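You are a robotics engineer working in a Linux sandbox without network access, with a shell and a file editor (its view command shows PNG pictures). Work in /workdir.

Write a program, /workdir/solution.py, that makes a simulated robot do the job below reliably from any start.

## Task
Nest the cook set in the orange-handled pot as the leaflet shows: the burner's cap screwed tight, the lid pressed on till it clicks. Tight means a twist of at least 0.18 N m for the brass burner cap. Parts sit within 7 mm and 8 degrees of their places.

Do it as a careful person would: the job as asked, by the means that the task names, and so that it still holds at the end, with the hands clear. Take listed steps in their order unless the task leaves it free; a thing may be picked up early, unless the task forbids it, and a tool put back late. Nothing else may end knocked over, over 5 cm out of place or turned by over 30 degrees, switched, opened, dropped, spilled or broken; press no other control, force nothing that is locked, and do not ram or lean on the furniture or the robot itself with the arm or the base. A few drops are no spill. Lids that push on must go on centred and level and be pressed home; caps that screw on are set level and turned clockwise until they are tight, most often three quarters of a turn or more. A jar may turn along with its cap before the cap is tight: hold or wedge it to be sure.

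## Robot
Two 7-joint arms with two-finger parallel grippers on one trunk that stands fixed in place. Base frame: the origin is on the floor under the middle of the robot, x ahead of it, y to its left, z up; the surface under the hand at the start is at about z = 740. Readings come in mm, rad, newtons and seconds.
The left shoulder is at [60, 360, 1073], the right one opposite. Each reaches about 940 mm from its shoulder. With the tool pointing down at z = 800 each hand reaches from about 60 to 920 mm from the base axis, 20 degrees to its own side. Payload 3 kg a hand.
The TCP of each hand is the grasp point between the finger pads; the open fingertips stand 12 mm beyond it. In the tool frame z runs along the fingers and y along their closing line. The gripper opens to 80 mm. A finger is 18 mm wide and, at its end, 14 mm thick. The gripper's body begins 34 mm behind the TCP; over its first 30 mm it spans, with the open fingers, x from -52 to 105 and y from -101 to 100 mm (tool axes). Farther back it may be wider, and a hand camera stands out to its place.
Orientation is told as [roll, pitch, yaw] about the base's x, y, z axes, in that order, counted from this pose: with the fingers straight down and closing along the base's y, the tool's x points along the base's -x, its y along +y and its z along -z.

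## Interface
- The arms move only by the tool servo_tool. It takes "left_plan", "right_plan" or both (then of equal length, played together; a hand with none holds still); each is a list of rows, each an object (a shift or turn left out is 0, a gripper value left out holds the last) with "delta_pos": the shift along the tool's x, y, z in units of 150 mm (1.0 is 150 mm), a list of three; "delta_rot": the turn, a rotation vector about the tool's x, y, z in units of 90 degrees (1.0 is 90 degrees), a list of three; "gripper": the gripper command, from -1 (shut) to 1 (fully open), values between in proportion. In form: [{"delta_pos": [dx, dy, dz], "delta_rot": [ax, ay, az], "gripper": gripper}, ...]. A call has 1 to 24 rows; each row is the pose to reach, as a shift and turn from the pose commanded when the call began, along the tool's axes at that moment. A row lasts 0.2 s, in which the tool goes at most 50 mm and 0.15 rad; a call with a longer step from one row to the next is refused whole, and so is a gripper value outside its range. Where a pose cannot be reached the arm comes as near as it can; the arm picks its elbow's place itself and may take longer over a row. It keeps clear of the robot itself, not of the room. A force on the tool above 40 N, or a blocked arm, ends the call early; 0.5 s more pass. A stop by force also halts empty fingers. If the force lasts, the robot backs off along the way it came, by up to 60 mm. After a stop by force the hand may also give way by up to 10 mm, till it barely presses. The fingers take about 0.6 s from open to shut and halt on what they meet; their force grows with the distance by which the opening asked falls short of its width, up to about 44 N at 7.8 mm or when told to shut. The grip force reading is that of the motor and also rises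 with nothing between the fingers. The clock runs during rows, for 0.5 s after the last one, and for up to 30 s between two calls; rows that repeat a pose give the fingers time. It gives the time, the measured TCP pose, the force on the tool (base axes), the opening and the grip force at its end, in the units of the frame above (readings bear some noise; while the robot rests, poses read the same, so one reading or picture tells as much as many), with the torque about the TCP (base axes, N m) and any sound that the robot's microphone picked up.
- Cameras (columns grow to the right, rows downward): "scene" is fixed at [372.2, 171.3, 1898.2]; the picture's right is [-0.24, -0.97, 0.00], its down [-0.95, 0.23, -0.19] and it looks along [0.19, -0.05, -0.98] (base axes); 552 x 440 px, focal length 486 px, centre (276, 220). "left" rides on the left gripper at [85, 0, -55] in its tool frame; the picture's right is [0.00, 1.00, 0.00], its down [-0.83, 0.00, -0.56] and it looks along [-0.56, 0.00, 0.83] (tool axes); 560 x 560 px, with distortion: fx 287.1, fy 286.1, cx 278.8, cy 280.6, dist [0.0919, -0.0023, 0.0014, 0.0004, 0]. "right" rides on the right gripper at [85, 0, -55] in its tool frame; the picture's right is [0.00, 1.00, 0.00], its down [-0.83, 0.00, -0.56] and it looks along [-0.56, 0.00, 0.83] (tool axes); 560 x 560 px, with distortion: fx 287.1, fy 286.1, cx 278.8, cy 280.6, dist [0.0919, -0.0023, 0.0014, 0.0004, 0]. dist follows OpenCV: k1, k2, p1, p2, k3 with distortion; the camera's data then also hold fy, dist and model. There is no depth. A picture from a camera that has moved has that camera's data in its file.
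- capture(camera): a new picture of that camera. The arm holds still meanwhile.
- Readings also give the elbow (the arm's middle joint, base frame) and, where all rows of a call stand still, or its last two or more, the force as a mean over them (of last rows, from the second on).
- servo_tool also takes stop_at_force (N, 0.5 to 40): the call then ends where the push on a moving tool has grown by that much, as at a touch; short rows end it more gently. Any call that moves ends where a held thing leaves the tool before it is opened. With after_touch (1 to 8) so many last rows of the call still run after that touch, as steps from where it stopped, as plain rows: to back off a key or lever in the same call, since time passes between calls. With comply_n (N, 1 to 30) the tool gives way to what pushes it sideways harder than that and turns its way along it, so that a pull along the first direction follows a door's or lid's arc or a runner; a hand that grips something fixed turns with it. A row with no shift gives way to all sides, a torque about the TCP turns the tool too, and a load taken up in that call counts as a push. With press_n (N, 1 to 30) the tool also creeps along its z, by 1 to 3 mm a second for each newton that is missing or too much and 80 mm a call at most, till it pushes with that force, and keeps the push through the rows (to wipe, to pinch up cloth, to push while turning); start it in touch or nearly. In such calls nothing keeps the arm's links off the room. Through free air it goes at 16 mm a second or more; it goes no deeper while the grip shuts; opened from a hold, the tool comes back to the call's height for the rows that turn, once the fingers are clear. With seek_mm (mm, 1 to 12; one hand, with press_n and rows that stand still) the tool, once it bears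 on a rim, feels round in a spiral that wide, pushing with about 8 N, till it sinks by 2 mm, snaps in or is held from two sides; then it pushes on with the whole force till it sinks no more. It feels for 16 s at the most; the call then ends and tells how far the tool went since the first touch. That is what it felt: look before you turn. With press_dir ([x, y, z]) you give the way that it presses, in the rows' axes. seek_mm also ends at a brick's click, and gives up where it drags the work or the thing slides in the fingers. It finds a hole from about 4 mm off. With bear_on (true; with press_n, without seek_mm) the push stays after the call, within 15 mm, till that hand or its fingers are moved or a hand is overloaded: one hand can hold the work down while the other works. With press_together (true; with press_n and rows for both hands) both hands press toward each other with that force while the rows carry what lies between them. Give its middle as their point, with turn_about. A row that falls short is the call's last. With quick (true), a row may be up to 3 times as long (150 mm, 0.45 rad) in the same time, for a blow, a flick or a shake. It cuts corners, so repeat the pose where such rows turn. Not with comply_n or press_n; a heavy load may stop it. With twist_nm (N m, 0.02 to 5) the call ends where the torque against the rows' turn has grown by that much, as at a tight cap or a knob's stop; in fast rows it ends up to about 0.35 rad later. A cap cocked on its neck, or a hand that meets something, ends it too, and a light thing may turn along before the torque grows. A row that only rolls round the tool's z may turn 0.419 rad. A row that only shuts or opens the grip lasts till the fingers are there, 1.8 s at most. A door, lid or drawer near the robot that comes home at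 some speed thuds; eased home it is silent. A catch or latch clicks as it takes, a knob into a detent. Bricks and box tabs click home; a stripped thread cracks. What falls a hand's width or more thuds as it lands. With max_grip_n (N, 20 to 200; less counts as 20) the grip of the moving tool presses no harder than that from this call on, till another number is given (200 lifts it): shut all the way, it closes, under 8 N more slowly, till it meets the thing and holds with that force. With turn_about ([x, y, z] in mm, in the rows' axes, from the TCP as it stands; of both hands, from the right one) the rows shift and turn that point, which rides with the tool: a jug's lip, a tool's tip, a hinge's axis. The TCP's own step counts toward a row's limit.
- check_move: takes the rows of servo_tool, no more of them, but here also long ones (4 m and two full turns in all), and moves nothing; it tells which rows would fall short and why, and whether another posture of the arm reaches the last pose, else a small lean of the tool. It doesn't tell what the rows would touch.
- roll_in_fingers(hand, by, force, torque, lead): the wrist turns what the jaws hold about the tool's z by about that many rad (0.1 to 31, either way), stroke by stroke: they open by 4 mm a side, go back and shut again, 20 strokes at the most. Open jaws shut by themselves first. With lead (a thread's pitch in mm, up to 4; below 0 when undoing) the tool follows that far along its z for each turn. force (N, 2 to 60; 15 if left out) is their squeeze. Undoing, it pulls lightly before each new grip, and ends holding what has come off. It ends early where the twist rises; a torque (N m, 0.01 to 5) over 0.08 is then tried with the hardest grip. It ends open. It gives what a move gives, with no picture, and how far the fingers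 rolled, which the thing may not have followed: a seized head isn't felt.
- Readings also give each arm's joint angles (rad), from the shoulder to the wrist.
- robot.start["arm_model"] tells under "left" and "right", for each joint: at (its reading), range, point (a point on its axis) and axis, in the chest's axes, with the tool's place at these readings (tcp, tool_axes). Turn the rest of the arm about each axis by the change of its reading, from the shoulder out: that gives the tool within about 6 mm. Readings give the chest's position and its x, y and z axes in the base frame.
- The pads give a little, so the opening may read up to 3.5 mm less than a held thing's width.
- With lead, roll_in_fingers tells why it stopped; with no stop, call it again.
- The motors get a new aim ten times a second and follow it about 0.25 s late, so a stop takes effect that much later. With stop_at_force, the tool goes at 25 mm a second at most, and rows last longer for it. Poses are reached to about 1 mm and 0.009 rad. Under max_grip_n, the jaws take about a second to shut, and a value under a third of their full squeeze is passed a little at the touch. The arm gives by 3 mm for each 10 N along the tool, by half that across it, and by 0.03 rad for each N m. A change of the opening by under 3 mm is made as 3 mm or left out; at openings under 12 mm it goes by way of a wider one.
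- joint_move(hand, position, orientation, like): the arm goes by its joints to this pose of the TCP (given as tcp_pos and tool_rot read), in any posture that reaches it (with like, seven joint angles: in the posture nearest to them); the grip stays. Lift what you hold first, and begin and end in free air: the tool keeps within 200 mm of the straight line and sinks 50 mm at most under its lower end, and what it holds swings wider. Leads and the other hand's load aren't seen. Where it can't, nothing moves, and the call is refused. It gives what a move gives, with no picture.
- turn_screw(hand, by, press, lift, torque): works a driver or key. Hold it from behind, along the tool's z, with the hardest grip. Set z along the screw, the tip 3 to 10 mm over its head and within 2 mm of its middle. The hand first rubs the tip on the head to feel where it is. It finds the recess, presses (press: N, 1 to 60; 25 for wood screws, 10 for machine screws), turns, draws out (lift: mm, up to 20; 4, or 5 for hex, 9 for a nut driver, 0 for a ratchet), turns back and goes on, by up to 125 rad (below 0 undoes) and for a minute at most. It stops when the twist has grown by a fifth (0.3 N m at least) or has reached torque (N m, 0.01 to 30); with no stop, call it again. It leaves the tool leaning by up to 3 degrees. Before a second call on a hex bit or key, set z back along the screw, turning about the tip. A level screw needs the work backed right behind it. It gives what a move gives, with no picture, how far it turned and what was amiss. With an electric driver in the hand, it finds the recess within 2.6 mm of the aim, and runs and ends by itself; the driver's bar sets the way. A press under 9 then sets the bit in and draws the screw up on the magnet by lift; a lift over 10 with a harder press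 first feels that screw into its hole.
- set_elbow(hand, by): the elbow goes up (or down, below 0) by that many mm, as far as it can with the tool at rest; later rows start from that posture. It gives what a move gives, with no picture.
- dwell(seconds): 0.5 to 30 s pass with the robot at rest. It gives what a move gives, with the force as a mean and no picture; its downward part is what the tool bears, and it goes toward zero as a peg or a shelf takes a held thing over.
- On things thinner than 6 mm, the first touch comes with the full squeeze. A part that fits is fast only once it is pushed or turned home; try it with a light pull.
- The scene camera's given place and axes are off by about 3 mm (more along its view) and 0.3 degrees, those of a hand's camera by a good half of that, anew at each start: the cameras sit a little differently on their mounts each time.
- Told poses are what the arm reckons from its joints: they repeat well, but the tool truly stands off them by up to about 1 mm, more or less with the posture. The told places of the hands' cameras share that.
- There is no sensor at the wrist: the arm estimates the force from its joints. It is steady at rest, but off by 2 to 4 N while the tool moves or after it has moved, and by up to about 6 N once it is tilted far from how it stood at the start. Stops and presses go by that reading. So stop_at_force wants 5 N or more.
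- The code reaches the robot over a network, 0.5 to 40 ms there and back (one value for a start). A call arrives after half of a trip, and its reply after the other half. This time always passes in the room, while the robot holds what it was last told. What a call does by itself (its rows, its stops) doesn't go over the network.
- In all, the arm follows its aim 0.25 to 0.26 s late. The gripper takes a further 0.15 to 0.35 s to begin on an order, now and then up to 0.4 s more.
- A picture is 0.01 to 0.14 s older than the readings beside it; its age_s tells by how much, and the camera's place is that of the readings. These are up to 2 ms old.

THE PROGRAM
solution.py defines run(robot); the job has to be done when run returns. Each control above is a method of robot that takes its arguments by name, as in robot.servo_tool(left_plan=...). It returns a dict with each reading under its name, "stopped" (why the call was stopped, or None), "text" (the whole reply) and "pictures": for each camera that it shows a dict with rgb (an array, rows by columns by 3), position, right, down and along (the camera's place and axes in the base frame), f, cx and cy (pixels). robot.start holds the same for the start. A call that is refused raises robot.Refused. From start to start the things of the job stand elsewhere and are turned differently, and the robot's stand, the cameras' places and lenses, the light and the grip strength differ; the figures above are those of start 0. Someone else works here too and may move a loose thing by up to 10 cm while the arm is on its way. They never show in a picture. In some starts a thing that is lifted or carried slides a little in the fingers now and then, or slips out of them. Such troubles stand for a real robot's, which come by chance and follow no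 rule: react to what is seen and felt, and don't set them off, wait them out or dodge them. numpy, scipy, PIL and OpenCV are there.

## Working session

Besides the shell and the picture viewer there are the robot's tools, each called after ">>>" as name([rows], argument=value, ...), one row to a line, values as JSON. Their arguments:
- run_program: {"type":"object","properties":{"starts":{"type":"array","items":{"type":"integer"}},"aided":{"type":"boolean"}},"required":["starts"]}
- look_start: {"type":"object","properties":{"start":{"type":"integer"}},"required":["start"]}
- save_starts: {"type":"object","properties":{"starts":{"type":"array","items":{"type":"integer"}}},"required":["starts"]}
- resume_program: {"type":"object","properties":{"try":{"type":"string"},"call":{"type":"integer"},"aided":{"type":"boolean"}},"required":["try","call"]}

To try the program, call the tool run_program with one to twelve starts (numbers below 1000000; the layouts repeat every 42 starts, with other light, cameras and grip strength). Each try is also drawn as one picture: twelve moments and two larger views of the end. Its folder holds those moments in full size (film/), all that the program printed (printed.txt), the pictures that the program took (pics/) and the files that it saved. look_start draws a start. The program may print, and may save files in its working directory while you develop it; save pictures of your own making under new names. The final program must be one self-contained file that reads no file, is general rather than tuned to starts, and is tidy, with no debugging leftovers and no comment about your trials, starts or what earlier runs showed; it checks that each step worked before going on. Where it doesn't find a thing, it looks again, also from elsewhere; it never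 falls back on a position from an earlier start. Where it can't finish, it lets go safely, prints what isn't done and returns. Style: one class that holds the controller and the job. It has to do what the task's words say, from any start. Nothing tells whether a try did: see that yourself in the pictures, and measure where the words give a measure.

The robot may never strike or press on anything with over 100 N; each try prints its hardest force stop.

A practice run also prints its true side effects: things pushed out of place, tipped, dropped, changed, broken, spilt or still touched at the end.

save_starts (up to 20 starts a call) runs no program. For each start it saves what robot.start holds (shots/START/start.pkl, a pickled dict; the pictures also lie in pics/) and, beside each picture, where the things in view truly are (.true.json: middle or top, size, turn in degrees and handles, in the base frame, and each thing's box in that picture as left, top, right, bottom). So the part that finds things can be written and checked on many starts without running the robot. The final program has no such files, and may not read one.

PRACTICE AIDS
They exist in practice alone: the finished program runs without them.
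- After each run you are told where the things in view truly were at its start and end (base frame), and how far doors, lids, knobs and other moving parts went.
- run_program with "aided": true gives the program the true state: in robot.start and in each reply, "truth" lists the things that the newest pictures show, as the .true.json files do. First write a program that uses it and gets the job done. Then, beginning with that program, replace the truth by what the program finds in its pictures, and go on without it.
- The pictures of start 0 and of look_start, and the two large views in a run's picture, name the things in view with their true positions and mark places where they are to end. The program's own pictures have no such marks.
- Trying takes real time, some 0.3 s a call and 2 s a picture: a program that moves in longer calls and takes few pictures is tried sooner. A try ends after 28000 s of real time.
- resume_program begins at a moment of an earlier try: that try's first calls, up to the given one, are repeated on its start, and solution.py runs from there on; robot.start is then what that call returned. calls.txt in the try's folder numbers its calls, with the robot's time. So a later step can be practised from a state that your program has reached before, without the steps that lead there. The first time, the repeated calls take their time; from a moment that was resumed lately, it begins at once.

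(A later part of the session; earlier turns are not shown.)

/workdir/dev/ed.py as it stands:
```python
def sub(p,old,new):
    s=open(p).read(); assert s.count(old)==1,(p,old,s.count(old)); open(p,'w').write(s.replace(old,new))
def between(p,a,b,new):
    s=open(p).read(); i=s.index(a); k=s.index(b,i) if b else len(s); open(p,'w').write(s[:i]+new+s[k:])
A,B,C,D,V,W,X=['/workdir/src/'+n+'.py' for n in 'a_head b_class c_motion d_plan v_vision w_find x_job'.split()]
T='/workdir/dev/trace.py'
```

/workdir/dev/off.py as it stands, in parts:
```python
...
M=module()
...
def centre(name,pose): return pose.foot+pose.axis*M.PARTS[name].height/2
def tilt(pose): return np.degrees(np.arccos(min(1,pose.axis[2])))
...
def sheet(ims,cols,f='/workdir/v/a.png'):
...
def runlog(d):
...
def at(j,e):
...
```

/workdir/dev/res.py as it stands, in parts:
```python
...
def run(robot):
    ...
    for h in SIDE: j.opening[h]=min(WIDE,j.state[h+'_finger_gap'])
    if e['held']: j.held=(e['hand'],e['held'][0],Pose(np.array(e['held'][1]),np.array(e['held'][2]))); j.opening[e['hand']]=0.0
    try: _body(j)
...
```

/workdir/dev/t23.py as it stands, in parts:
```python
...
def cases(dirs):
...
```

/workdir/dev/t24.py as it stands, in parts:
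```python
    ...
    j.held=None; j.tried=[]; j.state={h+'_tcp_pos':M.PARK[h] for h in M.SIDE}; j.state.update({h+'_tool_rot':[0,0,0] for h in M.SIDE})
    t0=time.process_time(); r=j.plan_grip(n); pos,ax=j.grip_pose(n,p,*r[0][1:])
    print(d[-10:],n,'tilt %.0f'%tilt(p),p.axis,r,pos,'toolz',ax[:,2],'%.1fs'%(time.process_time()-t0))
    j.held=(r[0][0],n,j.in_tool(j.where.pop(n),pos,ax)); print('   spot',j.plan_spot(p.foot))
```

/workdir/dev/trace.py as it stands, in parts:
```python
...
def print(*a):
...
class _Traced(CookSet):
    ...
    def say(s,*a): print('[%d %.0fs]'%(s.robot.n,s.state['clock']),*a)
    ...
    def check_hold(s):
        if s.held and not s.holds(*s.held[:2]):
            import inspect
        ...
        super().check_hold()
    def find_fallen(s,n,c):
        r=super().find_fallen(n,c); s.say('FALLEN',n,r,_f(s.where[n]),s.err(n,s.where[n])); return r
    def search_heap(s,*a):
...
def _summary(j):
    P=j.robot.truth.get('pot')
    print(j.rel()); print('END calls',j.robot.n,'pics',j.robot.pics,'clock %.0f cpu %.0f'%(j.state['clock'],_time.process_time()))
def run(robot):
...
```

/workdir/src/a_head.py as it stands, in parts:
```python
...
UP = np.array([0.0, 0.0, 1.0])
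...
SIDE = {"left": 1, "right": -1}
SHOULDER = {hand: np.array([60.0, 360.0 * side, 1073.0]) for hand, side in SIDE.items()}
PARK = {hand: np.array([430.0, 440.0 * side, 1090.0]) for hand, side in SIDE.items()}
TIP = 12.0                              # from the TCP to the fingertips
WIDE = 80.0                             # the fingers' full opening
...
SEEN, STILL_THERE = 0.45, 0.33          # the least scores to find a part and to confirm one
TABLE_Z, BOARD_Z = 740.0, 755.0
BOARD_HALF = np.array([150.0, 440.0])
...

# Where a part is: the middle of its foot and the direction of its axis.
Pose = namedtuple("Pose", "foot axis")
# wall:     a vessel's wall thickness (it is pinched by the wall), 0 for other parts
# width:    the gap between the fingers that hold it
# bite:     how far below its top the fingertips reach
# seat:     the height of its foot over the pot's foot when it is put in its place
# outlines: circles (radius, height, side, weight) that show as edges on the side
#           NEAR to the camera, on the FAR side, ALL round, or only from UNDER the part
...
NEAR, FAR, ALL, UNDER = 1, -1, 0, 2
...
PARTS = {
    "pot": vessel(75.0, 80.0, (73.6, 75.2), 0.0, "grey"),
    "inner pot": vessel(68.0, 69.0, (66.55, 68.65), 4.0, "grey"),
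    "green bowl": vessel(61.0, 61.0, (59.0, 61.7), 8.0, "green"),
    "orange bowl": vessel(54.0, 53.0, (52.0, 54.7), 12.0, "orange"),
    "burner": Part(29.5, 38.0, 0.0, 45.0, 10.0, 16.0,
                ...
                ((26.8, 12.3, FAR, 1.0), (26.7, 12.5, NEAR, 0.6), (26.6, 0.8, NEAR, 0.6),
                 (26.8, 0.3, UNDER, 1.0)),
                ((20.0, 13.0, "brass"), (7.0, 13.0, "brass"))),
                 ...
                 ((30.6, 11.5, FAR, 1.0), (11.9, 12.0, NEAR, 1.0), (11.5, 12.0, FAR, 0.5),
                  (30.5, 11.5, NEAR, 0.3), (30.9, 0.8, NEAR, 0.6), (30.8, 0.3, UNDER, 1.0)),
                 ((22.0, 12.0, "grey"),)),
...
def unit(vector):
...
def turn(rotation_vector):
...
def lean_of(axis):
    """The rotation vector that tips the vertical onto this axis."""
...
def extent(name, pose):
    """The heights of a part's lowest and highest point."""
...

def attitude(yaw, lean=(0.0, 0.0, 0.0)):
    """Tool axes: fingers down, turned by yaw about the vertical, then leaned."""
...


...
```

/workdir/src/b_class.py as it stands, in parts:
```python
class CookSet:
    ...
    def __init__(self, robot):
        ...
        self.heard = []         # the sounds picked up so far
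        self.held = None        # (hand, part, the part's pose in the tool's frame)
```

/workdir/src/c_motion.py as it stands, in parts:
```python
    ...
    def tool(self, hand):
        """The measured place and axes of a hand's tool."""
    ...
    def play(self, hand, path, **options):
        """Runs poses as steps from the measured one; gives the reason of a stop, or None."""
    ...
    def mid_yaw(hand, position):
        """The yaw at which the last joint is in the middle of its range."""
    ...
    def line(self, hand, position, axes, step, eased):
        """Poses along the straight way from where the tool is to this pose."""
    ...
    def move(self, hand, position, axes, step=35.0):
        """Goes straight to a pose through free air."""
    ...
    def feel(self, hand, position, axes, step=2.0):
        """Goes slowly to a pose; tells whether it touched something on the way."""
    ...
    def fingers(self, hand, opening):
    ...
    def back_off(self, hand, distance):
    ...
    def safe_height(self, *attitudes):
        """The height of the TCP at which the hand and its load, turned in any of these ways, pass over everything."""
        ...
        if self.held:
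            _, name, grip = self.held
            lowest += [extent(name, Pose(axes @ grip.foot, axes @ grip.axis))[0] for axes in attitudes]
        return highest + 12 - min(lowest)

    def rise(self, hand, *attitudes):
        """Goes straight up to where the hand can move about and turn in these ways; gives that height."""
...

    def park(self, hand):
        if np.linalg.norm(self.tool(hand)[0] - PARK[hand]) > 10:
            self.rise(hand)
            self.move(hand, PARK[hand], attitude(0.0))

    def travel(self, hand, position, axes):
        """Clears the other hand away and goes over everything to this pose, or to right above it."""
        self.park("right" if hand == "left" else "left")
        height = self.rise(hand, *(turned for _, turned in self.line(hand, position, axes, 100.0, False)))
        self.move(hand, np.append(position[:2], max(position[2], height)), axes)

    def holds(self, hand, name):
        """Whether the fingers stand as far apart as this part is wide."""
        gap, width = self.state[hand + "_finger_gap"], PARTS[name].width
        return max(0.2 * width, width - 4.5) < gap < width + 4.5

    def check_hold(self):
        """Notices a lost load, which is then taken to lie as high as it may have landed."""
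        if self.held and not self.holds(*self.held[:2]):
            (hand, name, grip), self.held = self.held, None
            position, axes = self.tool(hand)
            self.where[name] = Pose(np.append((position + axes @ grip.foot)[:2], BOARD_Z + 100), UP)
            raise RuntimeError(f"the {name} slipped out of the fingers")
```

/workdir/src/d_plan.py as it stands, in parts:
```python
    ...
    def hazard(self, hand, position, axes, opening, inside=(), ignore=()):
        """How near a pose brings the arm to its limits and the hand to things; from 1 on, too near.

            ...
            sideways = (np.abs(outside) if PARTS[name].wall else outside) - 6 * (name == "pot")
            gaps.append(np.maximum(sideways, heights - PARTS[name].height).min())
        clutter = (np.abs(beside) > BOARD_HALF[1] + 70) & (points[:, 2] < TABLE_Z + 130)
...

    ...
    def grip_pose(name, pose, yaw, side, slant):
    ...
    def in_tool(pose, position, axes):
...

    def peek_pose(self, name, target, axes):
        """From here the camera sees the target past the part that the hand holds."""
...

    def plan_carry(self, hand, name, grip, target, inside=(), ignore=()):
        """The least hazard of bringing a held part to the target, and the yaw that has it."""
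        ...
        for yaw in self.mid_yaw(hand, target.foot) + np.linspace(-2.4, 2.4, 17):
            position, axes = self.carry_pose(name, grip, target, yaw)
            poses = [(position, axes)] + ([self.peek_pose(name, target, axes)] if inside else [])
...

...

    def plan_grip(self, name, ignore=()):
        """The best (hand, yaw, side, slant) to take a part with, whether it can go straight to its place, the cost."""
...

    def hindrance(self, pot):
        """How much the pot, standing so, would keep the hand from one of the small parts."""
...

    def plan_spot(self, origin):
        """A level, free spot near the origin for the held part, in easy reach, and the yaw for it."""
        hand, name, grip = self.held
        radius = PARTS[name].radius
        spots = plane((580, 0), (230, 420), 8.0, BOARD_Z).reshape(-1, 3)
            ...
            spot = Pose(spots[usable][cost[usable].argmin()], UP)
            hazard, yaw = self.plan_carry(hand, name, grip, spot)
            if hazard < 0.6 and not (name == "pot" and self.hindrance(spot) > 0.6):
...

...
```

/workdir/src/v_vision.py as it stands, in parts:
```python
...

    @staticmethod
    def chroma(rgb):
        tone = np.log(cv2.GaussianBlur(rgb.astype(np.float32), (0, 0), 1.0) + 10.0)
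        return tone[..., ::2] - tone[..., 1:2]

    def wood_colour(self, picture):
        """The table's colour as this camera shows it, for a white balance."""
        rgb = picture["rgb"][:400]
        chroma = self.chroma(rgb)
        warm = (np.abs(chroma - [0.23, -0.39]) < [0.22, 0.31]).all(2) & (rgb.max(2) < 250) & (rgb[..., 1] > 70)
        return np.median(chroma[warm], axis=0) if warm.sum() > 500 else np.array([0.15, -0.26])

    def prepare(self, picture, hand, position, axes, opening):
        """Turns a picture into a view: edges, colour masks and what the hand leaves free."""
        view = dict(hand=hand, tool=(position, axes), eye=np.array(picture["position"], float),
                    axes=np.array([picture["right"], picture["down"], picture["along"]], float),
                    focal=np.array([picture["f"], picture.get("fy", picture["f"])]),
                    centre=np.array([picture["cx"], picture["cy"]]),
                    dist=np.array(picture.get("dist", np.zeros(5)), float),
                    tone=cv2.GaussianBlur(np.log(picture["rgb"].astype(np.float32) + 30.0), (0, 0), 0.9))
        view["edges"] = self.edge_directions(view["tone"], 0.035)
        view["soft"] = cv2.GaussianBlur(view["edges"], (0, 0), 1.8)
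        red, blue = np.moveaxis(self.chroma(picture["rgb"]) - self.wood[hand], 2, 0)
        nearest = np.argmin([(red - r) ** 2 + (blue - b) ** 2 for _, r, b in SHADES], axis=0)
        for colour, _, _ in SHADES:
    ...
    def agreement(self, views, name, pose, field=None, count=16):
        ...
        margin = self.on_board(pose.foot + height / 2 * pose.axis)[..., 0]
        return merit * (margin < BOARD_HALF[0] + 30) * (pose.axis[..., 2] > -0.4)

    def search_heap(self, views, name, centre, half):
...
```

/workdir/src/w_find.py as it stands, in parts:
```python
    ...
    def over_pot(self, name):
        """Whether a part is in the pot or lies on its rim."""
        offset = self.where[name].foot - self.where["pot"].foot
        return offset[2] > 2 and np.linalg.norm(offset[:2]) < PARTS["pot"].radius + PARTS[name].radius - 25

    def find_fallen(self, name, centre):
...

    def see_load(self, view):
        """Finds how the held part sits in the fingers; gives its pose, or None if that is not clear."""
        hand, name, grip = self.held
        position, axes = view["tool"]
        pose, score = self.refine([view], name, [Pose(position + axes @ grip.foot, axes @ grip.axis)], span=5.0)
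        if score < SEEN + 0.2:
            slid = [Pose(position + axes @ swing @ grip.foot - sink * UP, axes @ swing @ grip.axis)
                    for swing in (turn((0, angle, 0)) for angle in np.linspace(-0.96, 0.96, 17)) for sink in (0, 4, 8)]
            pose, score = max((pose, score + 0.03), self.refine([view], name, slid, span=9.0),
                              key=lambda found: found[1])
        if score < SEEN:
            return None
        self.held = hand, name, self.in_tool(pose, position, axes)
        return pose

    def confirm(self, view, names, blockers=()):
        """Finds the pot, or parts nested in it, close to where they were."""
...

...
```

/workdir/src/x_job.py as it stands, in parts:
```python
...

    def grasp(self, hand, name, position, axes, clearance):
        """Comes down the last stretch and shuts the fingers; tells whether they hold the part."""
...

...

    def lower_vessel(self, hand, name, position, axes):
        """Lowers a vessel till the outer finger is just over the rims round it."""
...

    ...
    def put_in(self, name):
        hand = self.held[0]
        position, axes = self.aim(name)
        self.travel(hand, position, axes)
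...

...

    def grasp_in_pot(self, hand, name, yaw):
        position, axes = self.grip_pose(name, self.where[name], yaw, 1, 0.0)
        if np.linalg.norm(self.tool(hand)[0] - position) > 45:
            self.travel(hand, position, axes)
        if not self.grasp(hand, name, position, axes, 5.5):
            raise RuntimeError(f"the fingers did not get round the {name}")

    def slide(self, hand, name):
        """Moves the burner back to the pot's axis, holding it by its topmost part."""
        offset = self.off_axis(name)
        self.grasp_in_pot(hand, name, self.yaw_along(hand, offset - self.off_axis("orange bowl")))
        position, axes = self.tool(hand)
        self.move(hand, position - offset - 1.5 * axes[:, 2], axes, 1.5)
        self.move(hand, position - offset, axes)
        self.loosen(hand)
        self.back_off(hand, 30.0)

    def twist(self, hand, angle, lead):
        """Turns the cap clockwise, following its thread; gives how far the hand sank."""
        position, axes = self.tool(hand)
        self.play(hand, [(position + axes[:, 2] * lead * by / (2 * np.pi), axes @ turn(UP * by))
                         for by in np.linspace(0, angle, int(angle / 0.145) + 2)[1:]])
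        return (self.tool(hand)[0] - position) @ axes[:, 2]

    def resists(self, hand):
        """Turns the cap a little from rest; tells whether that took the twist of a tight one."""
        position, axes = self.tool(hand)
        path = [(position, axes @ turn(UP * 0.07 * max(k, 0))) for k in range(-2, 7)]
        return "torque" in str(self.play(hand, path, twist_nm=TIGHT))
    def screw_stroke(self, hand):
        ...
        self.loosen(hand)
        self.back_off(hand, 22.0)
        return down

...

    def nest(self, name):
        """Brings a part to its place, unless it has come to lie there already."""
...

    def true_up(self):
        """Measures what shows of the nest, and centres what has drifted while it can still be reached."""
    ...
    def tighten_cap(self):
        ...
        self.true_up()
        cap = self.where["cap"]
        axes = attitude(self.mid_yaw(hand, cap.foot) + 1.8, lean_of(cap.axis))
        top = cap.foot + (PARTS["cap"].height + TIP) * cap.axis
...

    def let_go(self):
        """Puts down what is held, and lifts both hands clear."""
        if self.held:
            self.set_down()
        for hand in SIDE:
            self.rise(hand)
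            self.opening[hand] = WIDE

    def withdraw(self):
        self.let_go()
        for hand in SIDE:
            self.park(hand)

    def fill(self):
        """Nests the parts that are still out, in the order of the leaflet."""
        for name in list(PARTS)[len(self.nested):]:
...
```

```bash
cd /workdir
cat > dev/t25.py <<'E'
import sys; sys.path.insert(0,'/workdir/dev')
from off import *
def crop(j,e,c,r,S=330):
    v=at(j,e); px=j.project(v,np.array(c)+np.array([[0,0,0],[r,0,0],[0,r,0],[-r,0,0],[0,-r,0]])); m=px[0]; k=S/(2*np.abs(px-m).max())
    return cv2.warpAffine(v['rgb'][:,:,::-1].copy(),np.array([[-k,0,S/2+k*m[0]],[0,-k,S/2+k*m[1]]]),(S,S),flags=cv2.INTER_CUBIC)
ims=[]
j,log=runlog('runs/030_start54')
for e in [e for e in log if 419<e['call']<428][:2]: ims.append(crop(j,e,e['truth']['windshield'][0],70))
for e in [e for e in log if e['held'] and e['held'][0]=='windshield'][-1:]: ims.append(crop(j,e,e['truth']['windshield'][0],60))
j,log=runlog('runs/028_start43')
for e in [e for e in log if e['held'] and e['held'][0]=='windshield'][-1:]: ims.append(crop(j,e,e['truth']['windshield'][0],60))
j,log=runlog('runs/030_start55')
for e in [e for e in log if 367<e['call']<377][:4]: ims.append(crop(j,e,e['truth']['windshield'][0],70))
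for s,c in ((56,211),(62,201)):
    j,log=runlog('runs/030_start%d'%s)
    for e in [e for e in log if e['call']>c][1:3]: ims.append(crop(j,e,e['truth']['burner'][0],60))
sheet(ims,4)
E
python3 dev/t25.py
```

```text
(no output)
```

View /workdir/v/a.png

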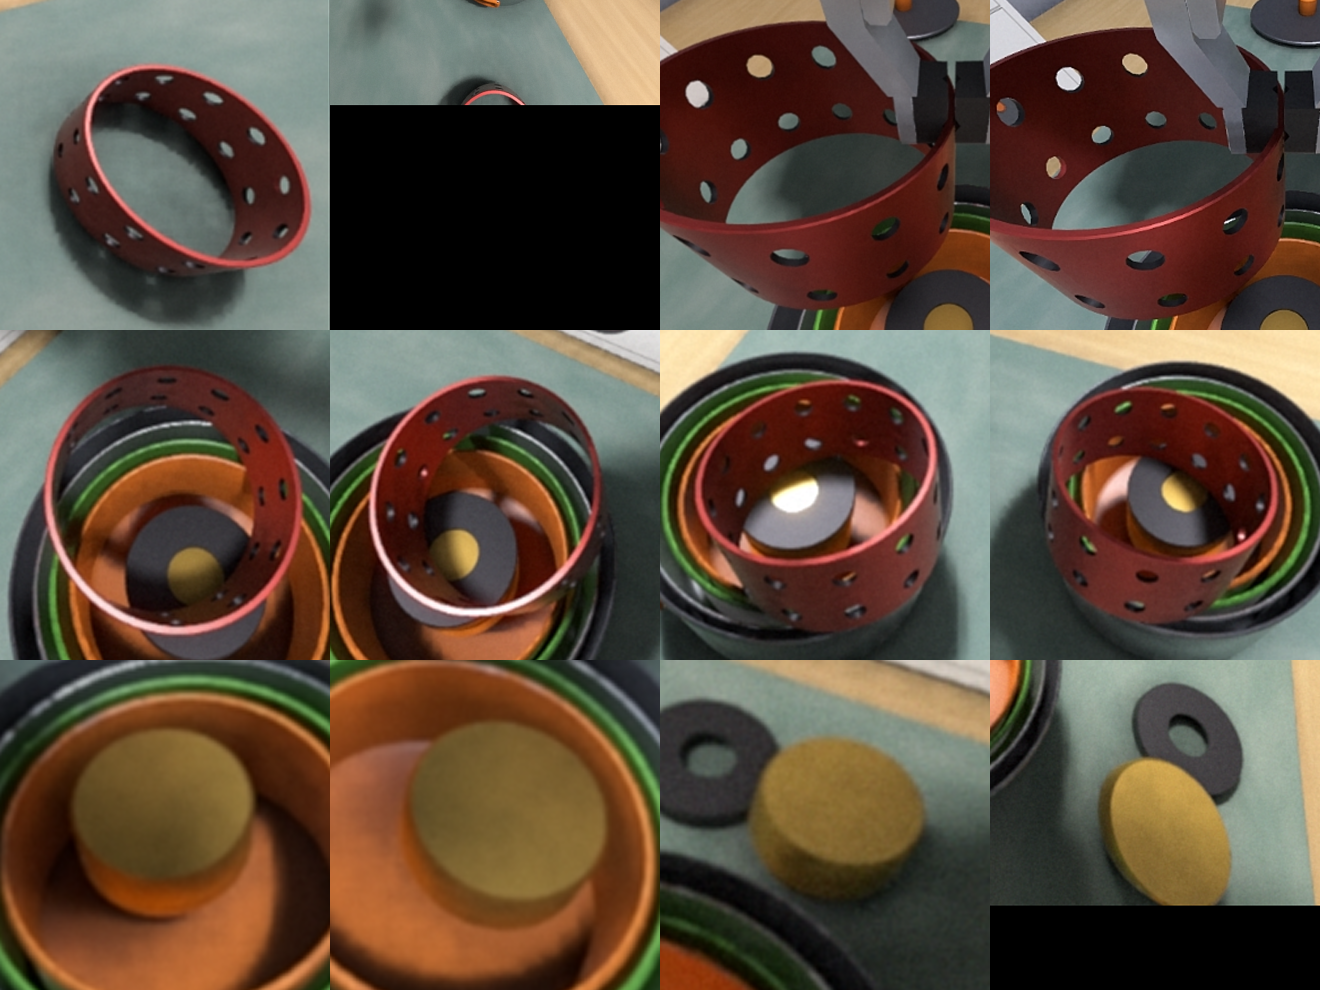

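```bash
cd /workdir; cp -r src dev/src_ctx5a; python3 - <<'E'
import sys; sys.path.insert(0,'dev')
from ed import *
sub(A,"""def attitude(yaw""",'''def upturned(name, pose):
    """The same place, taken up by the part the other way round."""
    return Pose(pose.foot + PARTS[name].height * pose.axis, -pose.axis)


def attitude(yaw''')
sub(A,"""TIP = 12.0 ""","""POSTURE = [-0.2, -0.45, 0.0, 2.45, 0.0, 1.1, -0.2]      # either arm's joints there, elbow up
TIP = 12.0 """)
sub(A,"""# Where a part is: the middle of its foot and the direction of its axis.
Pose = namedtuple("Pose", "foot axis")
""","""# Where a part is: the middle of its foot and the direction of its axis.
Pose = namedtuple("Pose", "foot axis")
# A way to take a part: the tool's pose, the gap between the fingers and how far they reach over the part.
Grip = namedtuple("Grip", "position axes width bite")
# A part in a hand: its pose in the tool's frame, and the gap between the fingers.
Load = namedtuple("Load", "hand name pose width")
""")
sub(B,"self.held = None        # (hand, part, the part's pose in the tool's frame)","self.held = None")
sub(C,"            _, name, grip = self.held\n","            _, name, grip, _ = self.held\n")
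between(C,"    def park(self","",'''    def park(self, hand):
        if np.linalg.norm(self.tool(hand)[0] - PARK[hand]) > 10:
            self.rise(hand)
            self.untangle(hand)
            self.move(hand, PARK[hand], attitude(0.0))

    def untangle(self, hand):
        """Brings the elbow back up when the arm has wound itself toward its joints' ends."""
        if abs(self.state[hand + "_joint angles"][2]) > 0.9:
            position, axes = self.tool(hand)
            self.play(hand, self.line(hand, np.append(position[:2], PARK[hand][2]), axes, 35.0, True))
            self.state.update(self.robot.joint_move(
                hand=hand, position=PARK[hand].tolist(), orientation=[0.0, 0.0, 0.0], like=POSTURE))
            self.check_hold()

    def travel(self, hand, position, axes):
        """Clears the other hand away and goes over everything to this pose, or to right above it."""
        self.park(OTHER[hand])
        self.untangle(hand)
        height = self.rise(hand, *(turned for _, turned in self.line(hand, position, axes, 100.0, False)))
        self.move(hand, np.append(position[:2], max(position[2], height)), axes)

    def holds(self, hand, width):
        """Whether the fingers stand as far apart as a part is wide."""
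        return max(0.2 * width, width - 4.5) < self.state[hand + "_finger_gap"] < width + 4.5

    def load_pose(self):
        """Where the held part is."""
        position, axes = self.tool(self.held.hand)
        return Pose(position + axes @ self.held.pose.foot, axes @ self.held.pose.axis)

    def check_hold(self):
        """Notices a lost load, which is then taken to lie as high as it may have landed."""
        if self.held and not self.holds(self.held.hand, self.held.width):
            name = self.held.name
            self.where[name], self.held = Pose(np.append(self.load_pose().foot[:2], BOARD_Z + 100), UP), None
            raise RuntimeError(f"the {name} slipped out of the fingers")

''')
sub(A,"""SHOULDER = {""","""OTHER = {"left": "right", "right": "left"}
SHOULDER = {""")
sub(D,"np.maximum(sideways, heights - PARTS[name].height).min()","np.max([sideways, heights - PARTS[name].height, -heights], axis=0).min()")
between(D,"    @staticmethod\n    def grip_pose","    @staticmethod\n    def in_tool",'''    @staticmethod
    def grip_on(name, pose, yaw, side, slant):
        """A grip on a part's upper end, slanted about the closing line.

        A vessel is pinched by its wall on one side; with side 0 it is taken lying, between its foot and its rim.
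        """
        part = PARTS[name]
        width, bite = part.width, part.bite
        if pose.axis[2] < -0.4:
            pose, width, bite = upturned(name, pose), 2 * part.radius - 0.7, 6.0
        if side:
            axes = attitude(yaw, lean_of(pose.axis))
            contact = pose.foot + pose.axis * (part.height - bite * (1 - np.cos(slant) / 2) + 9 * abs(np.sin(slant)))
            contact = contact + side * (part.radius - part.wall / 2) * axes[:, 1] * (part.wall > 0)
            axes = axes @ turn([0.0, slant, 0.0])
        else:
            width, bite = part.height, 18.0
            closing = pose.axis * np.copysign(1, attitude(yaw)[:, 1] @ pose.axis)
            across = unit(np.cross(UP, closing))
            axes = np.column_stack([across, closing, np.cross(across, closing)]) @ turn([0.0, slant, 0.0])
            contact = pose.foot + pose.axis * part.height / 2 - (part.radius - bite / 2) * axes[:, 2]
        return Grip(contact - (TIP - bite / 2) * axes[:, 2], axes, width, bite)

''')
between(D,"    @staticmethod\n    def carry_pose","    def peek_pose",'''    @staticmethod
    def carry_pose(name, held, target, yaw):
        """The tool's pose that brings a part, held so in the tool's frame, to the target.

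        A part that sits very askew in the fingers is only tipped so far that it will fall onto its foot.
        """
        swing = lean_of(-held.axis if held.axis[2] < 0.4 else held.axis)
        axes = attitude(yaw, lean_of(target.axis)) @ turn(-swing / max(np.linalg.norm(swing) / 0.8, 1.0))
        lift = extent(name, target)[0] - extent(name, Pose(target.foot, axes @ held.axis))[0]
        return target.foot + lift * UP - axes @ held.foot, axes

''')
sub(D,"def plan_carry(self, hand, name, grip, target","def plan_carry(self, hand, name, held, target")
sub(D,"self.carry_pose(name, grip, target, yaw)","self.carry_pose(name, held, target, yaw)")
between(D,"    def plan_grip","    def hindrance",'''    def plan_onward(self, hand, name, held, slant, ignore):
        """What it costs to go on with a part held so, and whether it can go straight to its place."""
        seat = Pose(self.where["pot"].foot + PARTS[name].seat * UP, UP)
        if held.axis[2] > 0.4 or name == "pot" and not slant:
            return 2 * abs(slant), True
        cost = self.plan_carry(hand, name, held, seat, PARTS, ignore)[0] if held.axis[2] < -0.999 else np.inf
        if cost < 1:
            return cost, True
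        spot = Pose(np.array([580.0, 200.0 * SIDE[hand], BOARD_Z]), UP)
        return 1.0 + abs(slant) + self.plan_carry(hand, name, held, spot, (), PARTS)[0], False

    def plan_grip(self, name, ignore=()):
        """The best (hand, yaw, side, slant) to take a part with, whether it can go straight to its place, the cost."""
        part, pose, best = PARTS[name], self.where[name], (None, False, np.inf)
        steps = 5 if abs(pose.axis[2]) > 0.95 else 6 if part.wall else 10
        sides = (1,) if not part.wall else (1, -1, 0) if abs(pose.axis[2]) < 0.35 else (1, -1)
        for slant, hand, side in product(sorted(np.arange(-steps, steps + 1) * 0.15, key=abs), SIDE, sides):
            if slant and best[2] < 1.0 + abs(slant):
                break
            held = self.in_tool(pose, *self.grip_on(name, pose, 0.0, side, slant)[:2])
            onward, direct = self.plan_onward(hand, name, held, slant, ignore)
            for yaw in self.mid_yaw(hand, pose.foot) + np.linspace(-2.5, 2.5, 34):
                position, axes, width, _ = self.grip_on(name, pose, yaw, side, slant)
                cost = onward + 0.0005 * np.linalg.norm(position - SHOULDER[hand])
                cost += 2 * sum(np.linalg.norm(position + 30 * axes[:, 0] - tried) < 25 for tried in self.tried)
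                if cost < best[2]:
                    cost += 2 * max(self.hazard(hand, position, axes, width + self.clearance(name), [name], ignore),
                                    self.hazard(hand, position - 110 * axes[:, 2], axes, WIDE, [name], ignore))
                if cost < best[2]:
                    best = (hand, yaw, side, slant), direct, cost
        return best

''')
sub(D,"        hand, name, grip = self.held\n","        hand, name, held, _ = self.held\n")
sub(D,"self.plan_carry(hand, name, grip, spot)","self.plan_carry(hand, name, held, spot)")
sub(W,"""        offset = self.where[name].foot - self.where["pot"].foot
        return offset[2] > 2 and np.linalg.norm(offset[:2]) < PARTS["pot"].radius + PARTS[name].radius - 25
""","""        pose, pot = self.where[name], self.where["pot"]
        near = np.linalg.norm((pose.foot - pot.foot)[:2]) < PARTS["pot"].radius + PARTS[name].radius - 25
        return near and extent(name, pose)[0] > pot.foot[2] + 2
""")
between(W,"    def see_load","    def confirm",'''    def see_load(self, view):
        """Finds how the held part sits in the fingers; gives its pose, or None if that is not clear."""
        (position, axes), name, held = view["tool"], self.held.name, self.held.pose
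        pose, score = self.refine([view], name, [self.load_pose()], span=5.0)
        if score < SEEN + 0.2:
            swings = [axes @ turn((0, angle, 0)) for angle in np.linspace(-0.96, 0.96, 17)]
            slid = [Pose(position + swing @ held.foot - sink * UP, swing @ held.axis)
                    for swing, sink in product(swings, (0, 4, 8))]
            pose, score = max((pose, score + 0.03), self.refine([view], name, slid, span=9.0),
                              key=lambda found: found[1])
        if score < SEEN:
            return None
        self.held = self.held._replace(pose=self.in_tool(pose, position, axes))
        return pose

''')
sub(V,"""        return merit * (margin < BOARD_HALF[0] + 30) * (pose.axis[..., 2] > -0.4)
""","""        return merit * (margin < BOARD_HALF[0] + 30) * ((pose.axis[..., 2] > -0.4) | (2 * part.radius < WIDE))
""")
sub(A,"(26.8, 0.3, UNDER, 1.0))","(26.8, 0.3, UNDER, 1.0), (24.5, 0.3, UNDER, 1.0))")
sub(A,"(30.8, 0.3, UNDER, 1.0))","(30.8, 0.3, UNDER, 1.0),\n                  (27.5, 0.3, UNDER, 1.0))")
between(X,"    def grasp(self","    def lower_vessel",'''    def grasp(self, hand, grip, clearance):
        """Comes down the last stretch and shuts the fingers; tells whether they hold the part."""
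        position, axes, width, bite = grip
        self.opening[hand] = min(width + clearance, WIDE)
        self.move(hand, position - (bite + 14) * axes[:, 2], axes, 15.0)
        if self.feel(hand, position, axes, 3.0) and np.linalg.norm(self.tool(hand)[0] - position) > 3:
            return False
        self.fingers(hand, 0.0)
        if self.holds(hand, width):
            return True
        self.loosen(hand)
        return False

    def loosen(self, hand):
        self.fingers(hand, np.clip(self.state[hand + "_finger_gap"] + 6.5, 13.0, WIDE))

    def pick(self, name):
        """Takes a part and lifts it; tells whether it can go straight to its place."""
        for _ in range(5):
            (hand, *way), direct, _ = self.plan_grip(name)
            position, axes, _, _ = self.grip_on(name, self.where[name], *way)
            self.tried.append(position + 30 * axes[:, 0])
            self.opening[hand] = WIDE
            self.travel(hand, position - 110 * axes[:, 2], axes)
            views = [self.look(hand)]
            if self.locate(views, name) > 20:
                continue
            position, axes, _, _ = self.grip_on(name, self.where[name], *way)
            self.move(hand, position - 60 * axes[:, 2], axes)
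            views.append(self.look(hand))
            if self.score(views[1:], name, self.where[name]) < 0.2:
                self.locate(views[1:], name)
                continue
            self.locate(views, name)
            grip = self.grip_on(name, self.where[name], *way)
            if self.grasp(hand, grip, self.clearance(name)):
                self.held = Load(hand, name, self.in_tool(self.where.pop(name), *self.tool(hand)), grip.width)
                self.under_way, self.tried = name, []
                self.rise(hand)
                return direct
            self.back_off(hand, 50.0)
        raise RuntimeError(f"the {name} could not be gripped")

    def turn_over(self):
        """Passes a part that is held upside down to the other hand, which takes it by its top."""
        giver, name, held, _ = self.held
        taker, part, toward = OTHER[giver], PARTS[name], np.array([0.0, -SIDE[giver], 0.0])
        axes = attitude(-SIDE[giver] * np.pi / 2, lean_of(-toward)) @ turn(-lean_of(held.axis))
        self.travel(giver, np.array([560.0, 0.0, self.safe_height(axes)]) - axes @ held.foot, axes)
        self.see_load(self.look(giver))
        pose = self.load_pose()
        across = unit(np.cross(self.tool(giver)[1][:, 1], pose.axis))
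        across *= np.copysign(1, across @ attitude(0.0, lean_of(toward))[:, 1])
        axes = np.column_stack([np.cross(pose.axis, across), across, -pose.axis])
        bite = part.bite - 1.5
        grip = Grip(pose.foot + (part.height - bite + TIP) * pose.axis, axes, part.width, bite)
        self.move(taker, grip.position + 110 * pose.axis, axes)
        taken = self.grasp(taker, grip, 22.0)
        if taken:
            self.held = Load(taker, name, self.in_tool(pose, *self.tool(taker)), grip.width)
            self.loosen(giver)
        self.back_off(giver if taken else taker, 90.0)
        if not taken:
            raise RuntimeError(f"the {name} could not be handed over")

    def release(self, pose):
        """Lets go of the held part, which is then about at this pose, and draws the hand back."""
        hand, name, _, _ = self.held
        self.held, self.where[name] = None, pose
        self.loosen(hand)
        self.back_off(hand, 40.0)

    def set_down(self):
        """Puts the held part on the nearest good spot outside the pot."""
        hand, name, _, _ = self.held
        self.rise(hand)
        self.see_load(self.look(hand))
        spot, yaw = self.plan_spot(self.load_pose().foot)
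        position, axes = self.carry_pose(name, self.held.pose, spot, yaw)
        self.travel(hand, position, axes)
        if self.feel(hand, position + 15 * UP, axes, 5.0):
            raise RuntimeError(f"something is in the way of the {name}")
        self.feel(hand, position - 8 * UP, axes)
        self.release(spot)

    def aim(self, name):
        """Carries the held part near its place and checks both in one picture; gives the tool's pose there."""
        hand, target = self.held.hand, self.place_of(name)
        yaw = self.plan_carry(hand, name, self.held.pose, target, PARTS)[1]
        self.travel(hand, *self.peek_pose(name, target, self.carry_pose(name, self.held.pose, target, yaw)[1]))
        view = self.look(hand)
        load = self.see_load(view)
        if load is None or -self.held.pose.axis[2] < np.cos(0.35):
            raise RuntimeError(f"the {name} sits badly in the fingers")
        self.confirm(view, dict.fromkeys(["pot", self.guide_of(name)]), [(name, load)])
        return self.carry_pose(name, self.held.pose, self.place_of(name), yaw)

''')
sub(X,"        hand = self.held[0]\n        position, axes = self.aim(name)","        if self.held.pose.axis[2] > 0.4:\n            self.turn_over()\n        hand = self.held.hand\n        position, axes = self.aim(name)")
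between(X,"    def grasp_in_pot","    def slide",'''    def grasp_in_pot(self, hand, name, yaw):
        grip = self.grip_on(name, self.where[name], yaw, 1, 0.0)
        if np.linalg.norm(self.tool(hand)[0] - grip.position) > 45:
            self.travel(hand, grip.position, grip.axes)
        if not self.grasp(hand, grip, 5.5):
            raise RuntimeError(f"the fingers did not get round the {name}")

    def touch_top(self, hand, name, yaw, opening):
        """Sets the fingertips on top of a part; gives how much higher than expected that is."""
        pose, axes = self.where[name], attitude(yaw)
        top = pose.foot + max(np.sign(pose.axis[2]), 0) * PARTS[name].height * pose.axis + TIP * UP
        self.opening[hand] = opening
        self.travel(hand, top, axes)
        self.move(hand, top + 12 * UP, axes, 15.0)
        if not self.feel(hand, top - 10 * UP, axes, 1.5):
            raise RuntimeError(f"the {name} is not under the fingers")
        return self.tool(hand)[0][2] - top[2]

    def drag(self, hand, name):
        """Draws a part that has fallen against the bowl's wall to the middle, where the fingers fit round it."""
        offset = self.off_axis(name)
        self.touch_top(hand, name, self.yaw_along(hand, offset), 18.0)
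        position, axes = self.tool(hand)
        self.move(hand, position - offset, axes, 3.0)
        self.back_off(hand, 30.0)
        self.where[name] = Pose(self.where[name].foot - offset, self.where[name].axis)

''')
between(X,"    def nest(self","    def true_up",'''    def lies_in_place(self, name):
        """Whether a part is in its place already, as it may be after a mishap."""
        if name == "lid":
            return "press the lid home" not in self.undone
        if name in ("cap", "ring") or not self.over_pot(name):
            return False
        pose = self.where[name]
        if name == "burner" and abs(pose.axis[2]) > 0.97 and 6 < np.linalg.norm(self.off_axis(name)) < 35:
            self.drag(self.hand_at_pot(), name)
        near = np.linalg.norm(self.where[name].foot - self.place_of(name).foot) < 14
        return near and self.seated(self.hand_at_pot(), name)

    def nest(self, name):
        """Brings a part to its place, by way of a handier spot where it cannot be gripped straight."""
        if not self.lies_in_place(name):
            for _ in range(3):
                if self.pick(name):
                    break
                self.set_down()
            else:
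                raise RuntimeError(f"the {name} cannot be brought into reach")
            self.put_in(name)
            if not self.seated(self.hand_at_pot(), name):
                raise RuntimeError(f"the {name} does not sit in its place")
        self.nested.append(name)

''')
between(X,"        cap = self.where[\"cap\"]\n        axes = attitude(self.mid_yaw(hand, cap.foot) + 1.8","            self.back_off(hand, 22.0)\n            self.screw_stroke",'''        if self.touch_top(hand, "cap", self.mid_yaw(hand, self.where["cap"].foot) + 1.8, 32.0) > 2.5:
''')
between(X,"    def let_go","    def withdraw",'''    def let_go(self):
        """Puts down what is held, on a free spot or else on what is under it, and lifts both hands clear."""
        try:
            if self.held:
                self.set_down()
        except RuntimeError:
            if self.held:
                position, axes = self.tool(self.held.hand)
                self.feel(self.held.hand, np.append(position[:2], TABLE_Z), axes, 5.0)
                self.release(self.load_pose())
        for hand in SIDE:
            self.rise(hand)
            self.opening[hand] = WIDE

''')
sub(T,"not s.holds(*s.held[:2])","not s.holds(s.held.hand,s.held.width)")
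sub(T,"    def find_fallen(s,n,c):\n","""    def untangle(s,h):
        q=s.state[h+'_joint angles']; s.q3=max(getattr(s,'q3',0),abs(q[2]))
        if abs(q[2])>0.9: s.say('UNTANGLE',h,np.array(q))
        super().untangle(h)
    def turn_over(s):
        s.say('TURNOVER'); super().turn_over(); s.say(' handed',[(h,s.state[h+'_joint angles']) for h in SIDE])
    def drag(s,h,n):
        s.say('DRAG',s.off_axis(n)); super().drag(h,n)
    def find_fallen(s,n,c):
""")
sub(T,"'clock %.0f cpu %.0f'%(j.state['clock'],_time.process_time())","'clock %.0f cpu %.0f q3 %.1f'%(j.state['clock'],_time.process_time(),getattr(j,'q3',0))")
sub('/workdir/dev/res.py',"j.held=(e['hand'],e['held'][0],Pose(np.array(e['held'][1]),np.array(e['held'][2])));","j.held=Load(e['hand'],e['held'][0],Pose(np.array(e['held'][1]),np.array(e['held'][2])),e['gap']); j.under_way=e['held'][0];")
sub('/workdir/dev/t24.py',"pos,ax=j.grip_pose(n,p,*r[0][1:])","pos,ax,w,_=j.grip_on(n,p,*r[0][1:])")
sub('/workdir/dev/t24.py',"j.held=(r[0][0],n,j.in_tool(j.where.pop(n),pos,ax))","j.held=M.Load(r[0][0],n,j.in_tool(j.where.pop(n),pos,ax),w)")
E
grep -n "grip_pose\|held\[" src/*.py
cat > dev/t26.py <<'E'
import sys; sys.path.insert(0,'/workdir/dev')
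from t23 import *
seen=set()
for d,j,G in cases([x for a in sys.argv[1:] for x in sorted(glob.glob('/workdir/runs/'+a))]):
    e=G[-1]; n=[k for k,w in e['where'].items() if abs(w[0][2]-855)<.01][0]
    c,t=e['truth'][n]; key=(d,n,tuple(np.round(np.array(c)/15)))
    if key in seen: continue
    seen.add(key)
    views=[at(j,e) for e in G]
    j.note('pot',j.refine(views,'pot',[j.where['pot']],span=10.0)[0]) if n!='pot' else 0
    p,sc=j.search_heap(views,n,j.where[n].foot,(170,170))
    s='%s %d %-11s ag %.2f sc %.2f err %s tilt %.0f/%d'%(d[-11:],e['call'],n,sc,j.score(views,n,p),(centre(n,p)-c).round(0),tilt(p),t)
    far=[k for k in j.where if k not in j.nested and k!=n and np.abs(j.where[k].foot-j.where[n].foot)[:2].max()>260]
    if far:
        k=far[len(seen)%len(far)]; p,sc=j.search_heap(views,k,j.where[n].foot,(170,170))
        if np.linalg.norm(p.foot-j.where[k].foot)>30: s+=' | false %s ag %.2f sc %.2f'%(k,sc,j.score(views,k,p))
    print(s,flush=True)
E
timeout 570 python3 dev/t26.py '030_*'
```

```text
030_start54 131 orange bowl ag 0.71 sc 0.92 err [-1. -1.  0.] tilt 0/0 | false cap ag 0.04 sc 0.75
030_start54 249 cap         ag 0.40 sc 0.81 err [ 0. -0. -0.] tilt 14/16 | false windshield ag 0.06 sc 0.48
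030_start54 372 ring        ag 0.34 sc 0.81 err [-0. -0.  2.] tilt 12/11 | false lid ag 0.07 sc 0.59
030_start54 427 windshield  ag 0.56 sc 0.92 err [-0. -1.  0.] tilt 2/180 | false lid ag 0.12 sc 0.54
030_start54 520 lid         ag 0.70 sc 0.85 err [0. 0. 1.] tilt 0/0
030_start55 189 cap         ag 0.39 sc 0.81 err [ 0. -2.  1.] tilt 13/15 | false windshield ag 0.07 sc 0.32
030_start55 322 ring        ag 0.34 sc 0.84 err [ 0. -1.  1.] tilt 16/15 | false lid ag 0.21 sc 0.32
030_start55 376 windshield  ag 0.30 sc 0.86 err [ 0. -0.  1.] tilt 13/15 | false lid ag 0.20 sc 0.52
030_start56 63 inner pot   ag 0.50 sc 0.72 err [-1. -0.  0.] tilt 47/48 | false orange bowl ag 0.06 sc 0.46
030_start56 125 green bowl  ag 0.59 sc 0.76 err [ 1. -0. -1.] tilt 1/0 | false windshield ag 0.05 sc 0.60
030_start56 176 orange bowl ag 0.52 sc 0.90 err [-1. -0.  0.] tilt 1/0 | false lid ag 0.13 sc 0.60
030_start56 221 burner      ag 0.72 sc 0.92 err [-1. -0. -2.] tilt 179/180 | false windshield ag 0.06 sc 0.38
030_start58 102 orange bowl ag 0.52 sc 0.91 err [ 1. -1. -0.] tilt 0/0 | false lid ag 0.18 sc 0.56
030_start58 142 burner      ag 0.67 sc 0.95 err [-0. -2. -1.] tilt 177/180 | false windshield ag 0.10 sc 0.50
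030_start60 84 green bowl  ag 0.48 sc 0.73 err [ 0. -1.  1.] tilt 66/66 | false orange bowl ag 0.04 sc 0.14
030_start60 153 orange bowl ag 0.53 sc 0.89 err [-0.  1.  1.] tilt 1/0 | false windshield ag 0.17 sc 0.65
030_start60 209 burner      ag 0.60 sc 0.87 err [-0.  1.  1.] tilt 176/180 | false lid ag 0.09 sc 0.31
030_start61 186 cap         ag 0.32 sc 0.84 err [-1. -1.  0.] tilt 21/23 | false windshield ag 0.07 sc 0.25
030_start62 65 inner pot   ag 0.58 sc 0.75 err [ 1. -1.  0.] tilt 1/0 | false windshield ag 0.04 sc 0.43
030_start62 109 green bowl  ag 0.57 sc 0.83 err [-0.  0.  1.] tilt 1/0 | false lid ag 0.19 sc 0.50
030_start62 154 orange bowl ag 0.48 sc 0.82 err [ 0.  1. -2.] tilt 3/0 | false lid ag 0.15 sc 0.46
030_start62 209 burner      ag 0.64 sc 0.83 err [-1. -0.  2.] tilt 177/180 | false windshield ag 0.22 sc 0.66
030_start63 63 inner pot   ag 0.59 sc 0.76 err [ 0. -0.  1.] tilt 0/0 | false lid ag 0.22 sc 0.31
030_start63 113 green bowl  ag 0.40 sc 0.61 err [-0.  1.  1.] tilt 89/89 | false orange bowl ag 0.06 sc 0.59
```

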